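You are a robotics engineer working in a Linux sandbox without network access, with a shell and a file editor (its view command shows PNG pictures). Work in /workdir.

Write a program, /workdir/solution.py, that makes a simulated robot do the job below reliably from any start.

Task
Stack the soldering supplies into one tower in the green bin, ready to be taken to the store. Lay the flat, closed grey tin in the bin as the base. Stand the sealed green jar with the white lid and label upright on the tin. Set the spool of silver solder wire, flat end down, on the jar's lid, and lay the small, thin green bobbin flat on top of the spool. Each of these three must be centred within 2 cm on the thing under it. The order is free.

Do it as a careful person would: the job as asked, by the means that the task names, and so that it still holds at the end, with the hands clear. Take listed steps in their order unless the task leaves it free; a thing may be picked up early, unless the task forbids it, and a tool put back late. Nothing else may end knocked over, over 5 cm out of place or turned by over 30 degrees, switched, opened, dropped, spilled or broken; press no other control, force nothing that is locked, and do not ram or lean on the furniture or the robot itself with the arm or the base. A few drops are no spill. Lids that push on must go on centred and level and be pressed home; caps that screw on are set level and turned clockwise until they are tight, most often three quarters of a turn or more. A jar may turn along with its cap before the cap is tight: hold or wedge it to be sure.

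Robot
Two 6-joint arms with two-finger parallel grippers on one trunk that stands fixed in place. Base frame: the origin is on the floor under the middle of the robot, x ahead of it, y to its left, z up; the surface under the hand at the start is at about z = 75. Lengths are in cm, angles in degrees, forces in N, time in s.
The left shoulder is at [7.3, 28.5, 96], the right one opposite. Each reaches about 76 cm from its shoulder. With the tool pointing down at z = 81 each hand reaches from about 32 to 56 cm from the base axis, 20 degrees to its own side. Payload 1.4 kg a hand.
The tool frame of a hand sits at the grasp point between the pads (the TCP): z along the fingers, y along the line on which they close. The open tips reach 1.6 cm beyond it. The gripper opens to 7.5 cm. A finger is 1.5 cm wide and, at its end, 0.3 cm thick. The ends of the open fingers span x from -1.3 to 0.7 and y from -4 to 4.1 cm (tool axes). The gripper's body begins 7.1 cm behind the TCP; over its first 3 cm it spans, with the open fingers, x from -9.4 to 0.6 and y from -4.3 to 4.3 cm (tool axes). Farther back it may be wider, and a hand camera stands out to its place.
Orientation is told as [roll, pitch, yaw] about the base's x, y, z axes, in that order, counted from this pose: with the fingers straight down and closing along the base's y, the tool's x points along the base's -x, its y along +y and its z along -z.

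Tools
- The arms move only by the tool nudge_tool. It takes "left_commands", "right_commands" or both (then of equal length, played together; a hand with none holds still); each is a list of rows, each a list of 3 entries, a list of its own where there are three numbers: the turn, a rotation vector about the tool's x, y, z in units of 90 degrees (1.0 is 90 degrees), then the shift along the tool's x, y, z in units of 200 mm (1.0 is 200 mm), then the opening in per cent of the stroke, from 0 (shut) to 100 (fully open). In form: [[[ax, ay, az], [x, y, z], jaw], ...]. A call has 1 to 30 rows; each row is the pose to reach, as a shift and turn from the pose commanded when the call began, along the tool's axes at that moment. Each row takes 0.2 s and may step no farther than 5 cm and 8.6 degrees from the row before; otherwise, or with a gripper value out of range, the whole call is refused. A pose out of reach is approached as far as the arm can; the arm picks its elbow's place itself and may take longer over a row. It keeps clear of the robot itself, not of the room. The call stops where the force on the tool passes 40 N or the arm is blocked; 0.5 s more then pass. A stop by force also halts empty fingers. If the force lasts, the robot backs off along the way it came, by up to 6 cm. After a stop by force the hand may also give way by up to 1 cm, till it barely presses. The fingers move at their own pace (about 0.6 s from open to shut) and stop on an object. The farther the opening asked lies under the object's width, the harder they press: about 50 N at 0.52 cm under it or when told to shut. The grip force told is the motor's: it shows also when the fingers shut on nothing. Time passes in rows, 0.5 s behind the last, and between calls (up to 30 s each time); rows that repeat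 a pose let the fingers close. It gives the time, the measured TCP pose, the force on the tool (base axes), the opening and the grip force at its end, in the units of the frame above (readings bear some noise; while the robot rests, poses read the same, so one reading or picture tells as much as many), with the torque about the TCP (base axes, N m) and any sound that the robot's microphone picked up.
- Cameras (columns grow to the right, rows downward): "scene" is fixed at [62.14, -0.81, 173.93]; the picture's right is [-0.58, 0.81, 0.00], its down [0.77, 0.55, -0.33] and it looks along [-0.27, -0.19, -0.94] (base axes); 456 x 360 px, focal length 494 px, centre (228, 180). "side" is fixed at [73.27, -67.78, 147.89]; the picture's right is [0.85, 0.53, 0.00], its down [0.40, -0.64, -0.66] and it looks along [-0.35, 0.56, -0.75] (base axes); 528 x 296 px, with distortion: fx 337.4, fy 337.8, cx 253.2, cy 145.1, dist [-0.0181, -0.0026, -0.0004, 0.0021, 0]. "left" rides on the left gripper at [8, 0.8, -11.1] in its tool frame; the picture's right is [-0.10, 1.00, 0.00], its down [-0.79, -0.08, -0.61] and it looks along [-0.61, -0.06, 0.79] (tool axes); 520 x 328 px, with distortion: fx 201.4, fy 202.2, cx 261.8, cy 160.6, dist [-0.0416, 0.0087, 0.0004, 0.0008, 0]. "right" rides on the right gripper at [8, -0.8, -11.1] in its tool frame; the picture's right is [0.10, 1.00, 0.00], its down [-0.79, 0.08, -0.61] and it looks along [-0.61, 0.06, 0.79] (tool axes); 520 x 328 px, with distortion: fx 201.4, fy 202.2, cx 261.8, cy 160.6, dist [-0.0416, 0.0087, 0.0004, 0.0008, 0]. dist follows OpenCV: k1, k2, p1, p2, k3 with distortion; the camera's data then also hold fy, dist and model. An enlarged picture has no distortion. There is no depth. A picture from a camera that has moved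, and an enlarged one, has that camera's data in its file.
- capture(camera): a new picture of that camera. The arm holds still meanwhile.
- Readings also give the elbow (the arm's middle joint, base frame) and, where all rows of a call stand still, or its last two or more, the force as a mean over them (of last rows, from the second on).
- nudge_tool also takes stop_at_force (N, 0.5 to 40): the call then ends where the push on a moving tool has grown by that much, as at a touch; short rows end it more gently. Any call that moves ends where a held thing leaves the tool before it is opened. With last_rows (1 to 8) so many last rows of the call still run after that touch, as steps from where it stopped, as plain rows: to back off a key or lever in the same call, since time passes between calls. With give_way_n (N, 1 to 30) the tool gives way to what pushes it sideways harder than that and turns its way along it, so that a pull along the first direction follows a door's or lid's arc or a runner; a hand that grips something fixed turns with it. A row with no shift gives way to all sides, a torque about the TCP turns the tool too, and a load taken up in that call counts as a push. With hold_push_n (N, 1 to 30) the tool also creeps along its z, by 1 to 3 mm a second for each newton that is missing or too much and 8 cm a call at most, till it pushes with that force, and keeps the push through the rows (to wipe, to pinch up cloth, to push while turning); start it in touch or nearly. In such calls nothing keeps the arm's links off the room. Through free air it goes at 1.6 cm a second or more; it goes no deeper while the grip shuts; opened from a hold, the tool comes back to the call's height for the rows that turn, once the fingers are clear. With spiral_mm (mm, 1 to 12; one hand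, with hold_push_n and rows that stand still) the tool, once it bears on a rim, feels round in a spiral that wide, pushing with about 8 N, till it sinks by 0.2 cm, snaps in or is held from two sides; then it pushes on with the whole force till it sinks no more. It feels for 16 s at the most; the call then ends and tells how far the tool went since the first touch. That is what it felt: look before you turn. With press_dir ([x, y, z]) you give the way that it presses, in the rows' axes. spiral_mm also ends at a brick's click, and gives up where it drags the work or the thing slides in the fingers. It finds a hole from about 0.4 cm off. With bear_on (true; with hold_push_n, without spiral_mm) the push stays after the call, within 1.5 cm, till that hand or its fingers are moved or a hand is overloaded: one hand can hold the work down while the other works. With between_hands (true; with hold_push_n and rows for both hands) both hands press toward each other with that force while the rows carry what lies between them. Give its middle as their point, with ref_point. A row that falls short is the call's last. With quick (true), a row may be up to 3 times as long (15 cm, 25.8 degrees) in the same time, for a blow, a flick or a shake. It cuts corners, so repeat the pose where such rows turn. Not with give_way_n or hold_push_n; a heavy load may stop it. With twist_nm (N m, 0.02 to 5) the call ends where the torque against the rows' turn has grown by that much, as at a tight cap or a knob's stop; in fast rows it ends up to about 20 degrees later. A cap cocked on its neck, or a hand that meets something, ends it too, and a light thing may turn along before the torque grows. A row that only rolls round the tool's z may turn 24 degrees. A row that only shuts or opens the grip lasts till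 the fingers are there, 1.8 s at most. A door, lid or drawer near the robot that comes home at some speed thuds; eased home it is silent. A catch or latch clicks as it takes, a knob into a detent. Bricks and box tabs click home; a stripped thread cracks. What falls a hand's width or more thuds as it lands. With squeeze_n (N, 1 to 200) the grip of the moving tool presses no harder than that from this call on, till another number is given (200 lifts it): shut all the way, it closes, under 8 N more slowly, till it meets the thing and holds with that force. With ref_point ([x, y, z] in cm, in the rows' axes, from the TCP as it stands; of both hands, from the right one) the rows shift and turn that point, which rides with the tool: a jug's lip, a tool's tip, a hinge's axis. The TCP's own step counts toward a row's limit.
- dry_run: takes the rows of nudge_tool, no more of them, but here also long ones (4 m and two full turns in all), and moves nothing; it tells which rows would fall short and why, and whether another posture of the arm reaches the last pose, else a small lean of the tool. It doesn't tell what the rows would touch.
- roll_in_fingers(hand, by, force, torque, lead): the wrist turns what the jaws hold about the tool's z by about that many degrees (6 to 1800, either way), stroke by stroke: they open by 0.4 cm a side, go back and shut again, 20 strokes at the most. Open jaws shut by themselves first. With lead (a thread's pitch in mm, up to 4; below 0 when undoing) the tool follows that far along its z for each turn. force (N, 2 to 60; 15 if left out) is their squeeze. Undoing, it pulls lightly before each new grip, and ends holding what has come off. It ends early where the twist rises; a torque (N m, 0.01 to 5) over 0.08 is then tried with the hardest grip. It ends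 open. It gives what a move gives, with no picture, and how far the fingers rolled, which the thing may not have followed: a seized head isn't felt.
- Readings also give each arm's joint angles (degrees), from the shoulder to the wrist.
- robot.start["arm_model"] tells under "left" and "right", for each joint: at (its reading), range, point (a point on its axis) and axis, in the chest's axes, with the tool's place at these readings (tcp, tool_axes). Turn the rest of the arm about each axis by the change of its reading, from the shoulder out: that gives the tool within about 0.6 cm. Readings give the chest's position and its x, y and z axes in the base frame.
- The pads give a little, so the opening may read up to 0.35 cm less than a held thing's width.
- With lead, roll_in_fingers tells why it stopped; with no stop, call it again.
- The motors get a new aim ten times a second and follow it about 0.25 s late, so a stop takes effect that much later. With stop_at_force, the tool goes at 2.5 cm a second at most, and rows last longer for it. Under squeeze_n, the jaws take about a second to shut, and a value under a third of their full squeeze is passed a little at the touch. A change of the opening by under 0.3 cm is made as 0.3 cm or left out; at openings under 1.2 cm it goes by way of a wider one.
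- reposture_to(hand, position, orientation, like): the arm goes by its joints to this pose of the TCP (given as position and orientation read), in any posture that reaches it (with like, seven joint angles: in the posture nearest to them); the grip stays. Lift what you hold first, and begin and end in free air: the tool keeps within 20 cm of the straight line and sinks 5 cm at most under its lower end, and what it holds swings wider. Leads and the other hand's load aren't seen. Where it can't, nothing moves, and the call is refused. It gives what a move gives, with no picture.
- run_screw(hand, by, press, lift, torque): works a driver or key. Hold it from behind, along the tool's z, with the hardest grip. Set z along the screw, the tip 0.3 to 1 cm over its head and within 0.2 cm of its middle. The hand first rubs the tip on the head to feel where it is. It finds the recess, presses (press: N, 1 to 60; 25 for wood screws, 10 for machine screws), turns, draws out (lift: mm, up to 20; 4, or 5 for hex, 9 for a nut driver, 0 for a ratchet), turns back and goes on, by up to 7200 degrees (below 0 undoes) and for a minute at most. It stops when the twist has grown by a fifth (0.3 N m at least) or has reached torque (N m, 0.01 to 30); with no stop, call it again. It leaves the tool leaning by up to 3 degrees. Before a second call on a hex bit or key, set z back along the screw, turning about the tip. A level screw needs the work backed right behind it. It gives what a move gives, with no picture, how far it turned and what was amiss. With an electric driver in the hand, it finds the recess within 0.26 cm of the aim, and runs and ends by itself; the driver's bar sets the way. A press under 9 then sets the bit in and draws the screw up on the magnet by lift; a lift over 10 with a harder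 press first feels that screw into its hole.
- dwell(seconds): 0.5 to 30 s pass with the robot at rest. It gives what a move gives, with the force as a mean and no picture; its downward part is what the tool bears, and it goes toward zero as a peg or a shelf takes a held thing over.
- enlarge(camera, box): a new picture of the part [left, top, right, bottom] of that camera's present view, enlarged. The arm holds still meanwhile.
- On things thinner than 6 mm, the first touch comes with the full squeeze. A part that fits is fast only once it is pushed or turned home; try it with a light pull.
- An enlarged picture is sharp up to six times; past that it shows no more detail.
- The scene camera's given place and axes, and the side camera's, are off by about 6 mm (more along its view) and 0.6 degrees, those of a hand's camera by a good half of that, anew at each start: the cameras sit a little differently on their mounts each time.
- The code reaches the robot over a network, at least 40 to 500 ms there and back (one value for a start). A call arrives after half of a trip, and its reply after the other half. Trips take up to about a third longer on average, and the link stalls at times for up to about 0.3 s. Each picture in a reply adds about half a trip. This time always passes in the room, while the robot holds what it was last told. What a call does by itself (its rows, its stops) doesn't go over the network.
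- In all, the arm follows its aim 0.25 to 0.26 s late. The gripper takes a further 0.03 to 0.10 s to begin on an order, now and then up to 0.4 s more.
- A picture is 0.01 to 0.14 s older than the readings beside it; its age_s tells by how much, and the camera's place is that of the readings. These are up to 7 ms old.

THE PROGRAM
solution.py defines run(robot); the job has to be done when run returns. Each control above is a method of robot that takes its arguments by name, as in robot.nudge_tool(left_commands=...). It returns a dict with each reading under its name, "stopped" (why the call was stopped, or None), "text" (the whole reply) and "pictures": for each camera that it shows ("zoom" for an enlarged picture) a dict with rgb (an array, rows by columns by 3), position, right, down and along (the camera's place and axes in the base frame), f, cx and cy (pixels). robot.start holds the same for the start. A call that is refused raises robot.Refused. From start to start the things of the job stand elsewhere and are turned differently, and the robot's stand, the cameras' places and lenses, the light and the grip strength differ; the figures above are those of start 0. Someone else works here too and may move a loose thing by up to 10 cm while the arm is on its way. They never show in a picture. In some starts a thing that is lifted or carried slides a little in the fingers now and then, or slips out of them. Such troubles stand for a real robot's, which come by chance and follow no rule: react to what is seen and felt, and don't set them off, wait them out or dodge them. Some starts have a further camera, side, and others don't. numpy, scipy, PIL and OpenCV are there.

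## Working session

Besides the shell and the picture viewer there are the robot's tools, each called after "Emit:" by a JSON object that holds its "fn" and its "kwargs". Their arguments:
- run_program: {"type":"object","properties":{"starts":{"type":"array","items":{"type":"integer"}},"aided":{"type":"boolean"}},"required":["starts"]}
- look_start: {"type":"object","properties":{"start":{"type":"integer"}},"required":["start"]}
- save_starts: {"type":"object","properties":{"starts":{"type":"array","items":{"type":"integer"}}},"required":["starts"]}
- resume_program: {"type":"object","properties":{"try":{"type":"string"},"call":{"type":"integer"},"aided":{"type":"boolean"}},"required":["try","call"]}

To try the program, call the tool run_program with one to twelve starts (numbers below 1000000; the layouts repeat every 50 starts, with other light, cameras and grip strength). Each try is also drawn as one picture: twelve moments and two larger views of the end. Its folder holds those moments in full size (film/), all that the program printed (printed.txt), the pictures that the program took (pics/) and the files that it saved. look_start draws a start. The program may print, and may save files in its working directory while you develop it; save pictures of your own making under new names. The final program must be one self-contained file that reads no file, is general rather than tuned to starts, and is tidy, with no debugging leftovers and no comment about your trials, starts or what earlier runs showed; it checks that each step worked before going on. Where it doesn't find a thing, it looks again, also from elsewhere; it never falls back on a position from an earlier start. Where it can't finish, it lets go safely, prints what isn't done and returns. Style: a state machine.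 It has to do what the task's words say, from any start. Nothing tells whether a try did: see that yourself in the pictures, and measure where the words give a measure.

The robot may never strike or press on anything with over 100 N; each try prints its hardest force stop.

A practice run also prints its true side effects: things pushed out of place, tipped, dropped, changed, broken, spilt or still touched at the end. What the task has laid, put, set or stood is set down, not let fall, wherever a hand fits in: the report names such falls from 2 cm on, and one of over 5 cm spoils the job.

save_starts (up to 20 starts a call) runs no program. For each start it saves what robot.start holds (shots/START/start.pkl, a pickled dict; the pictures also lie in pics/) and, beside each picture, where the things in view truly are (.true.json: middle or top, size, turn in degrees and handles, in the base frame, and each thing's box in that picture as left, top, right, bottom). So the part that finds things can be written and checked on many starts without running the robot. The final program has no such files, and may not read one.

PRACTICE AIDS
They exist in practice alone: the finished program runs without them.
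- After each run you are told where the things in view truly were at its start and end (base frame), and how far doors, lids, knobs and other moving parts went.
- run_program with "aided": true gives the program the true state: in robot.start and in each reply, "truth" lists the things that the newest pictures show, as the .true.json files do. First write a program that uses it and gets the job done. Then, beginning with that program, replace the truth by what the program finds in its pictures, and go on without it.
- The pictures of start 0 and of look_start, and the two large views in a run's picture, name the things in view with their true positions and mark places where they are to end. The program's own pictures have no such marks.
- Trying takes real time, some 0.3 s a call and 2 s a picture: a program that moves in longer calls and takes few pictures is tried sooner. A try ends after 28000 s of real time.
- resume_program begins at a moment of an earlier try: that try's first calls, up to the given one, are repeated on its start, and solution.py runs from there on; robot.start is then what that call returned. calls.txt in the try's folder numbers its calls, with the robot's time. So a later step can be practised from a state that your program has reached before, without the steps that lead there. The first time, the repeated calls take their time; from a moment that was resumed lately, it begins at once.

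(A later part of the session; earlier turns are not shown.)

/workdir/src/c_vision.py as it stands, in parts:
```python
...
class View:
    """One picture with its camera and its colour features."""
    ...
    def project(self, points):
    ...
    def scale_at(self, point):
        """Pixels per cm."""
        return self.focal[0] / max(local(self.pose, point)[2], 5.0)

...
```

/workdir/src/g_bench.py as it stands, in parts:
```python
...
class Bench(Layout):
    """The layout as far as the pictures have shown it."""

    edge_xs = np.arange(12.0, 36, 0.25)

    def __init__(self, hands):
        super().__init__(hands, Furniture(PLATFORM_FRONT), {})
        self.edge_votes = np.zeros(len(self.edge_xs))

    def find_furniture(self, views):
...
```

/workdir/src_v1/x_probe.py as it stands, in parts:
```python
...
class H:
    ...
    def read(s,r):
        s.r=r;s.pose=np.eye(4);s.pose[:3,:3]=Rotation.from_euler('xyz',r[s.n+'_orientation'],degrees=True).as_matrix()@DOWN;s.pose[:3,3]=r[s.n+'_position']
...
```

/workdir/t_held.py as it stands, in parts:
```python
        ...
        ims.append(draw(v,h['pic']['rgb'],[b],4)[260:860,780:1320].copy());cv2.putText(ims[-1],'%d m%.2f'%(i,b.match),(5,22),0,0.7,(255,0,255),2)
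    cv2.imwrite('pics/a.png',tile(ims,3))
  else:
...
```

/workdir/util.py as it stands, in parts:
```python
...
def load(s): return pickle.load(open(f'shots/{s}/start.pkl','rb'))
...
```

```bash
cd /workdir && for s in 41 48; do grep -B12 -A8 "left the tool; the commanded pose is now the measured one$" runs/018_start$s/debug.txt | grep -v TEXT | sed -E 's/ +/ /g' | cut -c1-200; done; cat > t_slip.py <<'E'
"""all slip-outs: where the thing was and where it ended"""
import pickle,glob,sys,numpy as np
for d in sorted(glob.glob('runs/0[1-9]*')):
    if d<'runs/%s'%(sys.argv[1] if sys.argv[1:] else '011'): continue
    if 'left the' not in open(d+'/printed.txt').read(): continue
    log,_=pickle.load(open(d+'/log.pkl','rb'))
    for i,(k,kw,o) in enumerate(log):
        if k=='nudge_tool' and o['stopped'] and 'left the tool' in o['stopped']:
            h='left' if 'left_commands' in kw else 'right';w=log[i-1][2].get(h+'_width') or log[i-2][2].get(h+'_width')
            j=i
            while not (log[j][0]=='nudge_tool' and log[j][1].get(h+'_commands',[[0,0,0]])[0][2]>0): j-=1
            n={6.1:'cold paste jar',5.8:'solder spool',5.4:'desiccant tin',4.3:'solder wick bobbin'}.get(round(w,1),'?')
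            f=lambda o:[(t['centre'],t['tilt']) for t in o.get('truth') or [] if t['name']==n]
            print(d[5:],i,n[-5:],'calls since grip',i-j-1,'t %.1f'%(o['t']-log[j+1][2]['t']),o['stopped'][11:17],'/',len(kw[h+'_commands']),'hand',log[i-1][2].get(h+'_position'),o[h+'_position'],'F',log[j+1][2][h+'_finger_force'],f(log[i-1][2]),f(o),f(log[i+1][2]))
E
python3 t_slip.py
```

```text
[choose -> APPROACH] t=70 cpu=6 cost 0.8 take [ 35. 4. 78. -42. 20. 0.] leave [ 53. 7. 80. -27. 20. 0.]
 #34 r to(1) [ 26. -50. 95. -35. 5. 0.] err [ 0. -0. -0.1] 0.6 lead [-0.1 -0.2 0. ] [0.2 0.1 0.1]
 #35 l to(1) [ 34.1 4.8 87. -42.4 20. 0. ] err [ 0. -0.2 -0.2] 0.2 lead [ 0.1 -0.2 -0. ] [-0.2 0.1 -0.5]
 #36 look [-0.1 0.1 -0. ] [-0.1 -0.1 0.2] bin m0.96 s0.7 e-0.3,+1.2 | bob m0.86 s1.0 e-0.3,+1.3 | jar m0.82 s1.0 e-0.3,+0.9 | spo m0.97 s0.5 e-0.4,+1.2 | tin m0.89 s0.8 e-0.3,+1.3
 #37 l to(1) [ 34.8 4.2 85. -42.4 20. 0. ] err [ 0.1 0.1 -0.1] 0.1 lead [ 0.2 -0.3 -0.1] [-0.3 0.1 -0.2]
 #38 l to(1) [ 34.8 4.2 83.7 -42.4 20. 0. ] err [ 0.4 -0.4 0.5] 0.8 lead [-0.2 0.1 -0.6] [ 0.2 0.6 -0. ]
 #39 look [ 0. 0. -0.1] [ 0. 0. -0.1] bin m0.94 s0.6 e-0.3,+1.2 | bob m0.86 s1.0 e-0.2,+1.2 | jar m0.87 s1.0 e-0.4,+0.9 | spo m0.87 s0.3 e-0.4,+1.2 | tin m0.90 s0.8 e-0.3,+1.3
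 #40 l to(1) [ 34.8 4.1 83.3 -42.4 20. 0. ] err [-0.1 0.1 -0.2] 0.2 lead [-0.1 0. -0.4] [0.1 0.4 0.1]
 #41 l to(1) [ 34.8 4.1 79. -42.4 20. 0. ] err [ 0.1 -0.1 0.1] 0.2 lead [-0.2 0.1 -0.5] [0.3 0.5 0. ]
 #42 l to(1) [ 34.8 4.1 78.4 -42.4 20. 0. ] err [ 0. -0.1 0.1] 0.2 lead [-0.2 0.2 -0.6] [0.5 0.5 0.1]
 #43 jaws 0.0 -> 5.96 F37.4 z78.28
 #44 l to(1) [ 34.7 4.2 81.3 -42.5 20. -0. ] err [ 0.1 -0. -0.2] 0.1 lead [ 1.3 -1.4 2.5] [-3.3 -3.5 0. ]
CARRY: the left arm stopped in row 6 (left hand): the held thing left the tool; the commanded pose is now the measured one
 #47 jaws 2.0 -> 2.00 F0.0 z88.35
 #48 l to(1) [ 36.8 3.3 90.3 -41.7 23.9 0.1] err [ 0. -0. 0.6] 0.7 lead [0.2 0. 0.2] [-0.2 -0.1 0.1]
 #49 jaws 7.5 -> 7.46 F0.0 z90.93
 #50 look [-0. -0. -0.] [ 0. 0. -0.1] bin m0.98 s0.8 e-0.3,+1.2 | bob m0.93 s1.0 e-0.2,+1.2 | tin m0.88 s1.0 e-0.3,+1.3
 #51 l to(1) [26. 50. 95. 35. 5. 0.] err [-0. -0.2 -0.1] 0.4 lead [-0. 0.3 0. ] [0. 0.6 0.2]
 #53 look [ 0.1 -0.3 0.3] [ 0. -0.1 0.4] bin m0.88 s1.0 | tra m0.99 s1.0 | bob m0.92 s1.0 e-0.2,+1.2 | spo m0.75 s1.0 e-0.4,+1.2 | tin m0.99 s1.0 e-0.3,+1.3
 #53 look [ 0.1 0.3 -0. ] [ 0.2 -0.1 0. ] bin m0.80 s1.0 | tra m1.00 s1.0 | bob m0.96 s1.0 e-0.2,+1.1 | spo m0.82 s0.8 e-0.4,+1.3 | tin m0.96 s0.9 e-0.3,+1.2
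 #54 r to(1) [ 39. -25.7 91.7 6.9 8. 0. ] err [ 0.1 0.2 -0.3] 0.5 lead [ 0.2 -0.1 0.1] [ 0.3 -0.1 0.3]
left hand, jar: set it on the tower
[choose -> APPROACH] t=92 cpu=8 cost 0.5 take [ 42. 8. 78. -32. 30. 0.] leave [ 59. 10. 80. -36. 30. 0.]
 #58 l to(1) [ 41.4 8.5 87. -31.8 30. 0. ] err [ 0. 0. -0.1] 0.2 lead [-0.1 -0.1 0.3] [-0.4 -0.7 0.3]
 #59 look [-0.1 -0. 0.1] [-0.3 -0. 0.1] bin m0.88 s0.8 e+0.6,-0.7 | bob m0.92 s1.0 e+0.4,-0.6 | spo? m0.00 s0.1 e+0.8,-0.7 | jar m0.91 s1.0 e+0.5,-0.6 | tin m0.95 s0.4 e+0.6,-0.6
 #60 l to(1) [ 42.3 7.9 85. -31.8 30. 0. ] err [-0.1 0.1 -0.1] 0.5 lead [ 0.4 -0.3 -0.1] [-0.2 -0.6 -0.1]
 #61 l to(1) [ 42.3 7.9 83.7 -31.8 30. 0. ] err [ 0.6 -0.4 0.5] 0.8 lead [-0.2 0.1 -0.6] [ 0.2 0.1 -0.2]
 #62 look [0. 0. 0.] [ 0. -0. 0.1] bin m0.89 s0.7 e+0.5,-0.7 | bob m0.92 s0.9 e+0.4,-0.6 | jar m0.90 s1.0 e+0.5,-0.6 | tin? m0.00 s0.1 e+0.6,-0.6
 #63 l to(1) [ 42.3 7.9 83.3 -31.8 30. 0. ] err [ 0.1 -0. -0. ] 0.4 lead [-0.3 0.2 -0.5] [ 0.4 0.5 -0.2]
 #64 l to(1) [ 42.3 7.9 79. -31.8 30. 0. ] err [-0.1 0.1 -0.1] 0.2 lead [-0.2 0.1 -0.5] [ 0.3 0.3 -0.3]
 #65 l to(1) [ 42.3 7.9 78.4 -31.8 30. 0. ] err [-0. -0. 0.] 0.1 lead [-0.2 0.1 -0.5] [ 0.2 0.4 -0.2]
 #66 jaws 0.0 -> 6.12 F40.4 z78.36
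 #67 l to(1) [ 42.3 7.9 81.4 -32. 29.9 0.2] err [ 0.1 -0. -0.3] 0.5 lead [ 2. -1.3 2.9] [-3.4 -5.4 -0.1]
CARRY: the left arm stopped in row 6 (left hand): the held thing left the tool; the commanded pose is now the measured one
 #70 jaws 2.0 -> 1.99 F0.0 z89.83
 #71 l to(1) [ 44.6 6.8 91.8 -32.4 35.3 0. ] err [-0. -0. -0.2] 0.1 lead [ 0.2 -0.1 1. ] [-0.3 -0.7 0.1]
 #72 jaws 7.5 -> 7.49 F0.0 z91.95
 #73 look [-0.1 -0.1 -0.1] [ 0.1 0. -0.2] bin m0.95 s0.8 e+0.5,-0.7 | bob m0.97 s1.0 e+0.4,-0.6 | tin m0.97 s0.9 e+0.6,-0.6
 #74 l to(1) [26. 50. 95. 35. 5. 0.] err [-0.1 0. -0.1] 0.6 lead [0. 0.2 0. ] [0.1 0.2 0.1]
 #76 look [ 0.1 0.2 -0.5] [0.1 0.3 0.4] bin m0.92 s1.0 | bob m0.95 s1.0 e+0.4,-0.6 | spo m0.66 s1.0 e+0.7,-0.5 | tra m1.00 s1.0 | tin m1.00 s1.0 e+0.6,-0.7
 #76 look [ 0. -0.5 -0.2] [ 0.1 0.2 -0.3] bin m0.99 s1.0 | bob m0.95 s1.0 e+0.5,-0.6 | spo m0.69 s1.0 e+0.7,-0.6 | tra m0.99 s1.0 | tin m0.88 s0.7 e+0.6,-0.7
 #77 r to(1) [ 39.1 -25.9 92.2 8.2 8. 0. ] err [-0.1 0.1 -0.4] 0.6 lead [0.3 0. 0.1] [0.3 0. 0.2]
011_start1 57 t tin calls since grip 2 t 5.1 row 6  / 19 hand [33.3, -1.39, 79.81] [37.33, -2.13, 85.18] F 34.6 [([33.6, -2.2, 78.5], 0)] [([36.0, -2.0, 75.7], 0)] [([36.0, -2.0, 75.7], 0)]
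011_start1 280 spool calls since grip 1 t 3.1 row 10 / 10 hand [58.23, 4.98, 86.01] [59.25, 4.56, 92.1] F 34.7 [([58.2, 5.4, 85.1], 0)] [([57.7, 5.7, 85.1], 0)] [([57.7, 5.7, 85.1], 0)]
011_start2 21 t tin calls since grip 1 t 2.4 row 7  / 7 hand [53.65, -36.87, 76.85] [53.82, -36.8, 79.75] F 36.7 [([53.3, -36.4, 75.7], 0)] [([53.2, -36.4, 75.7], 0)] [([53.2, -36.4, 75.7], 0)]
011_start2 40 t tin calls since grip 2 t 5.0 row 6  / 20 hand [52.92, -36.97, 79.78] [47.69, -36.06, 85.59] F 35.2 [([53.0, -36.4, 78.4], 0)] [([50.3, -35.6, 75.7], 0)] [([50.3, -35.6, 75.7], 0)]
014_start56 65 e jar calls since grip 1 t 3.1 row 7  / 7 hand [36.71, 15.01, 78.26] [38.19, 14.17, 82.7] F 32.7 [([37.0, 15.3, 78.0], 0)] [([36.7, 15.3, 78.0], 0)] [([36.7, 15.3, 78.0], 0)]
014_start57 20 t tin calls since grip 2 t 5.7 row 8  / 15 hand [52.3, -15.82, 79.66] [48.88, -6.5, 86.36] F 35.6 [([52.0, -16.1, 78.3], 1)] [([50.1, -9.2, 75.7], 0)] [([50.1, -9.2, 75.7], 0)]
014_start59 66 e jar calls since grip 2 t 4.8 row 5  / 14 hand [40.65, 7.65, 80.87] [42.29, 6.72, 88.57] F 33.5 [([40.5, 8.0, 80.6], 0)] [([40.4, 7.6, 78.0], 0)] [([40.4, 7.6, 78.0], 0)]
014_start60 65 spool calls since grip 1 t 3.2 row 9  / 9 hand [36.72, 9.59, 77.63] [37.48, 10.47, 82.01] F 35.0 [([36.3, 10.0, 77.0], 0)] [([36.4, 10.0, 77.0], 0)] [([36.4, 10.0, 77.0], 0)]
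014_start60 83 spool calls since grip 1 t 2.9 row 7  / 7 hand [36.14, 9.38, 78.06] [37.18, 8.83, 81.8] F 34.5 [([36.4, 10.1, 77.0], 0)] [([36.6, 9.9, 77.0], 0)] [([36.6, 9.9, 77.0], 0)]
014_start60 102 spool calls since grip 2 t 5.4 row 9  / 16 hand [36.4, 9.26, 80.78] [43.67, 6.28, 88.66] F 35.2 [([36.5, 9.9, 79.8], 0)] [([41.0, 3.7, 77.0], 0)] [([41.0, 3.7, 77.0], 0)]
014_start63 19 ? calls since grip 1 t 3.3 row 10 / 10 hand [52.39, -2.1, 78.18] [53.74, -1.22, 83.57] F 34.8 [] [] []
014_start63 103 t tin calls since grip 1 t 2.9 row 7  / 7 hand [65.82, -17.89, 76.8] [66.1, -17.87, 79.83] F 33.6 [([65.9, -17.6, 75.7], 0)] [([65.6, -17.7, 75.7], 0)] [([65.6, -17.7, 75.7], 0)]
014_start63 168 spool calls since grip 1 t 2.8 row 7  / 7 hand [44.2, 19.61, 78.08] [45.23, 19.3, 81.65] F 34.5 [([44.2, 19.9, 77.0], 0)] [([44.1, 19.8, 77.0], 0)] [([44.1, 19.8, 77.0], 0)]
017_start28 67 e jar calls since grip 1 t 2.7 row 8  / 8 hand [31.9, 15.96, 78.41] [33.25, 15.27, 82.31] F 34.0 [([32.0, 16.7, 78.0], 0)] [([31.9, 16.7, 78.0], 0)] [([31.9, 16.7, 78.0], 0)]
018_start34 105 spool calls since grip 1 t 2.4 row 6  / 6 hand [34.75, 24.47, 78.01] [35.73, 24.37, 81.71] F 34.8 [([34.9, 24.7, 77.0], 0)] [([35.1, 24.7, 77.0], 0)] [([35.1, 24.7, 77.0], 0)]
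018_start36 73 spool calls since grip 2 t 4.3 row 5  / 13 hand [31.28, 27.28, 80.48] [36.87, 27.13, 86.18] F 33.0 [([31.4, 27.5, 80.0], 0)] [([31.6, 28.7, 77.0], 0)] [([31.6, 28.7, 77.0], 0)]
018_start41 45 ? calls since grip 2 t 5.0 row 6  / 15 hand [35.25, 2.45, 80.99] [37.28, 1.72, 88.33] F 37.4 [] [] []
018_start48 68 e jar calls since grip 2 t 4.8 row 6  / 14 hand [42.31, 8.25, 80.88] [44.59, 7.18, 89.57] F 40.4 [([41.9, 8.4, 80.6], 1)] [([36.9, 2.2, 78.1], 90)] [([36.9, 2.2, 78.1], 90)]
```

View /workdir/runs/018_start41/film.png

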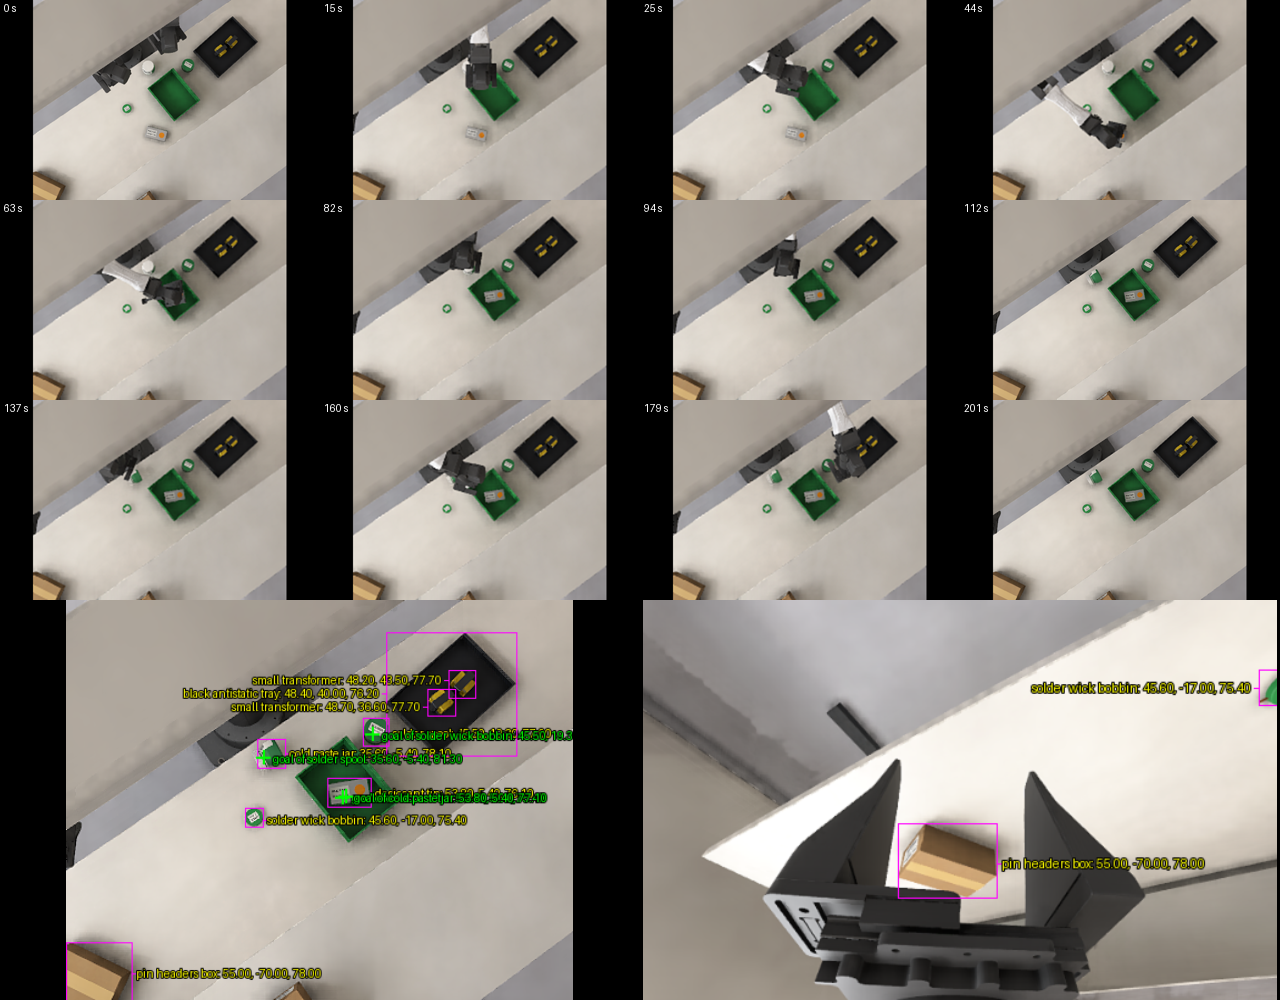

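```bash
cd /workdir && sed -n 1,84p src/b_shapes.py; cat dev.py util.py; python3 - <<'E'
import pickle,numpy as np,cv2
from dev import *
tiles=[]
for s in (41,48):
    log,_=pickle.load(open(f'runs/018_start{s}/log.pkl','rb'))
    for i,(k,kw,o) in enumerate(log):
        T=[t for t in o.get('truth') or [] if t['name']=='cold paste jar' and t['tilt']>45]
        if k=='capture' and T:
            p=o['pictures'][kw['camera']];v=View(p);c=v.project(np.array([T[0]['centre']]))[0];r=int(7*v.scale_at(np.array(T[0]['centre'])))
            if not ((c>0)&(c<v.size)).all(): continue
            im=cv2.getRectSubPix(np.asarray(p['rgb'],np.uint8),(2*r,2*r),tuple(map(float,c)));im=cv2.resize(im,(240,240),interpolation=cv2.INTER_CUBIC)
            cv2.putText(im,'%d %d %s'%(s,i,kw['camera']),(2,12),0,.45,(255,0,0));tiles.append(im)
    print(T or [t for t in log[-3][2]['truth'] if 'jar' in t['name']])
tiles=tiles[:20];tiles+=[0*tiles[0]]*(-len(tiles)%5)
cv2.imwrite('pics/a.png',np.vstack([np.hstack(tiles[i:i+5]) for i in range(0,len(tiles),5)])[...,::-1])
E
```

```text
# ---------------------------------------------------------------------------
# Shapes of the things (each in its own frame, origin in the middle of its foot)
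# ---------------------------------------------------------------------------


class Box:
    def __init__(self, low, high):
        self.middle = (np.array(low, float) + high) / 2
        self.half = (np.array(high, float) - low) / 2

    def distance(self, points):
        d = np.abs(points - self.middle) - self.half
        x, y, z = d[..., 0], d[..., 1], d[..., 2]
        outside = np.sqrt(np.maximum(x, 0) ** 2 + np.maximum(y, 0) ** 2 + np.maximum(z, 0) ** 2)
        return outside + np.minimum(np.maximum(np.maximum(x, y), z), 0)

    def hides(self, eye, points):
        way = points - eye + 1e-9
        a = (self.middle - self.half + 0.04 - eye) / way
        b = (self.middle + self.half - 0.04 - eye) / way
        enter, leave = np.minimum(a, b).max(1), np.maximum(a, b).min(1)
        return np.maximum(enter, 0) < np.minimum(leave, 1)


class Cylinder:
    def __init__(self, radius, low, high):
        self.radius, self.low, self.high = radius, low, high

    def distance(self, points):
        r = np.hypot(points[..., 0], points[..., 1]) - self.radius
        z = np.maximum(self.low - points[..., 2], points[..., 2] - self.high)
        return np.hypot(np.maximum(r, 0), np.maximum(z, 0)) + np.minimum(np.maximum(r, z), 0)

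    def hides(self, eye, points):
        way = points - eye + 1e-9
        a, b = (way[:, :2] ** 2).sum(1), way[:, :2] @ eye[:2]
        root = np.sqrt(np.maximum(b * b - a * (eye[:2] @ eye[:2] - (self.radius - 0.04) ** 2), 0))
        ends = (np.array([[self.low + 0.04], [self.high - 0.04]]) - eye[2]) / way[:, 2]
        enter = np.maximum((-b - root) / a, ends.min(0))
        leave = np.minimum((-b + root) / a, ends.max(0))
        return np.maximum(enter, 0) < np.minimum(leave, 1)


# What the picture shows on the inner side of an edge.
GREEN, GREENER, ORANGE, BRIGHTER, DARKER, ANY = range(6)


def edge_rows(points, along, outward, kind):
    """Edge samples as rows of [point, direction of the edge, way to its outer side, kind]."""
    columns = np.broadcast_arrays(points, along, np.asarray(outward, float))
    return np.column_stack([*columns, np.full(len(points), kind)])


def line(a, b, outward, kind, count):
    a, b = np.array(a, float), np.array(b, float)
    part = (np.arange(count)[:, None] + 0.8) / (count + 0.6)
    return edge_rows(a + part * (b - a), unit(b - a), outward, kind)


def circle(radius, z, kind, count, outward=None, x=0.0):
    yaws = np.arange(count) * 360.0 / count
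    spokes = heading(yaws)
    outward = spokes if outward is None else outward
    return edge_rows(radius * spokes + [x, 0, z], heading(yaws + 90), outward, kind)


def rectangle(half_x, half_y, z, kind, spacing, spread=1.0, rise=0.0, x=0.0):
    sides = []
    for s in (-1, 1):
        sides.append(line([x + s * half_x, -half_y, z], [x + s * half_x, half_y, z],
                          [s * spread, 0, rise], kind, round(2 * half_y / spacing)))
        sides.append(line([x - half_x, s * half_y, z], [x + half_x, s * half_y, z],
                          [0, s * spread, rise], kind, round(2 * half_x / spacing)))
    return np.vstack(sides)


def flanks(eye, radius, low, high, kind, count):
    """The two lines at which an upright cylinder turns out of sight."""
    bearing = np.degrees(np.arctan2(eye[1], eye[0]))
    aside = np.degrees(np.arccos(min(1.0, radius / np.hypot(eye[0], eye[1]))))
    spokes = heading(np.array([bearing - aside, bearing + aside]))
    return np.vstack([line(radius * s + low * UP, radius * s + high * UP, s, kind, count) for s in spokes])
import os; os.environ["OPENBLAS_NUM_THREADS"]="1"
import time
from util import *
np.set_printoptions(precision=2,suppress=True,linewidth=170)
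exec(''.join(open(f).read() for f in sorted(glob.glob('/workdir/src/[a-w]_*.py'))))
NAMES={TIN:'desiccant tin',JAR:'cold paste jar',SPOOL:'solder spool',BOBBIN:'solder wick bobbin',BIN:'green pass bin'}
def tposes(T):
    if isinstance(T,list): T={t['name']:t for t in T}
    out={}
    for s,n in NAMES.items():
        if s is BIN:
            t=T.get(n) or T.get(n+' 901')
            if t: out[s]=upright([*t.get('centre',t.get('top'))[:2],75],t['yaw']+90)
        elif n in T: out[s]=upright([*T[n]['centre'][:2],T[n]['foot_top_z'][0]],T[n]['yaw'])
    return out
def draw(view,rgb,bodies,k=2,text=''):
    im=cv2.resize(rgb[:,:,::-1],None,fx=k,fy=k,interpolation=cv2.INTER_CUBIC)
    m=cv2.resize(view.clear,None,fx=k,fy=k)<0.5; im[m]=im[m]*0.7+np.array([70,0,0])
    for b in bodies:
        e=view.visible_edges(b,bodies)
        if len(e):
            for p in view.project(e[:,:3]): cv2.circle(im,tuple((((p+.5)*k-.5)*16).astype(int)),16,(0,0,255),-1,cv2.LINE_AA,4)
    cv2.putText(im,text,(5,22),0,0.7,(255,0,255),2)
    return im
import pickle, json, glob, numpy as np
def load(s): return pickle.load(open(f'shots/{s}/start.pkl','rb'))
def truth(s):
    T={}
    for f in sorted(glob.glob(f'shots/{s}/pics/*.true.json')):
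        for t in json.load(open(f))['things']:
            k=t['name']
            c=t.get('centre',t.get('top'))
            while k in T and T[k].get('centre',T[k].get('top'))!=c: k+='+'
            T.setdefault(k,t)
    return T
import cv2
def proj(p,X):
    d=np.asarray(X,float)-p['position']; z=d@p['along']
    x=(d@p['right'])/z; y=(d@p['down'])/z
    if 'dist' in p:
        k1,k2,p1,p2,k3=p['dist']; r=x*x+y*y; g=1+k1*r+k2*r*r+k3*r**3
        x,y=x*g+2*p1*x*y+p2*(r+2*x*x), y*g+p1*(r+2*y*y)+2*p2*x*y
    return np.stack([np.where(z>0,p['cx']+p['f']*x,-1e4),p['cy']+p.get('fy',p['f'])*y],-1)
def ortho(p,z,x0=0,x1=110,y0=-80,y1=80,s=3):
    xs=np.arange(x1,x0,-1/s);ys=np.arange(y1,y0,-1/s)
    X,Y=np.meshgrid(xs,ys,indexing='ij')
    uv=proj(p,np.stack([X,Y,X*0+z],-1)).astype(np.float32)
    return cv2.remap(p['rgb'],uv[...,0]-.5,uv[...,1]-.5,cv2.INTER_LINEAR)[:,:,::-1].copy()
def tile(ims,n):
    h,w=ims[0].shape[:2]
    ims=[cv2.resize(i,(w,h)) for i in ims]
    while len(ims)%n: ims.append(np.zeros_like(ims[0]))
    return np.vstack([np.hstack(ims[i:i+n]) for i in range(0,len(ims),n)])
def rundir(r):
    import glob
    a,_,b=str(r).partition('/');return glob.glob('/workdir/runs/%03d_start%s'%(int(a),b or '*'))[0]
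[{'name': 'cold paste jar', 'centre': [35.6, -5.4, 78.1], 'size': [6.2, 6.2, 6.0], 'yaw': -7.0, 'tilt': 90, 'foot_top_z': [73.7, 82.4]}]
[{'name': 'cold paste jar', 'centre': [36.9, 2.2, 78.1], 'size': [6.2, 6.2, 6.0], 'yaw': -40.0, 'tilt': 90, 'foot_top_z': [74.6, 81.6]}]
```

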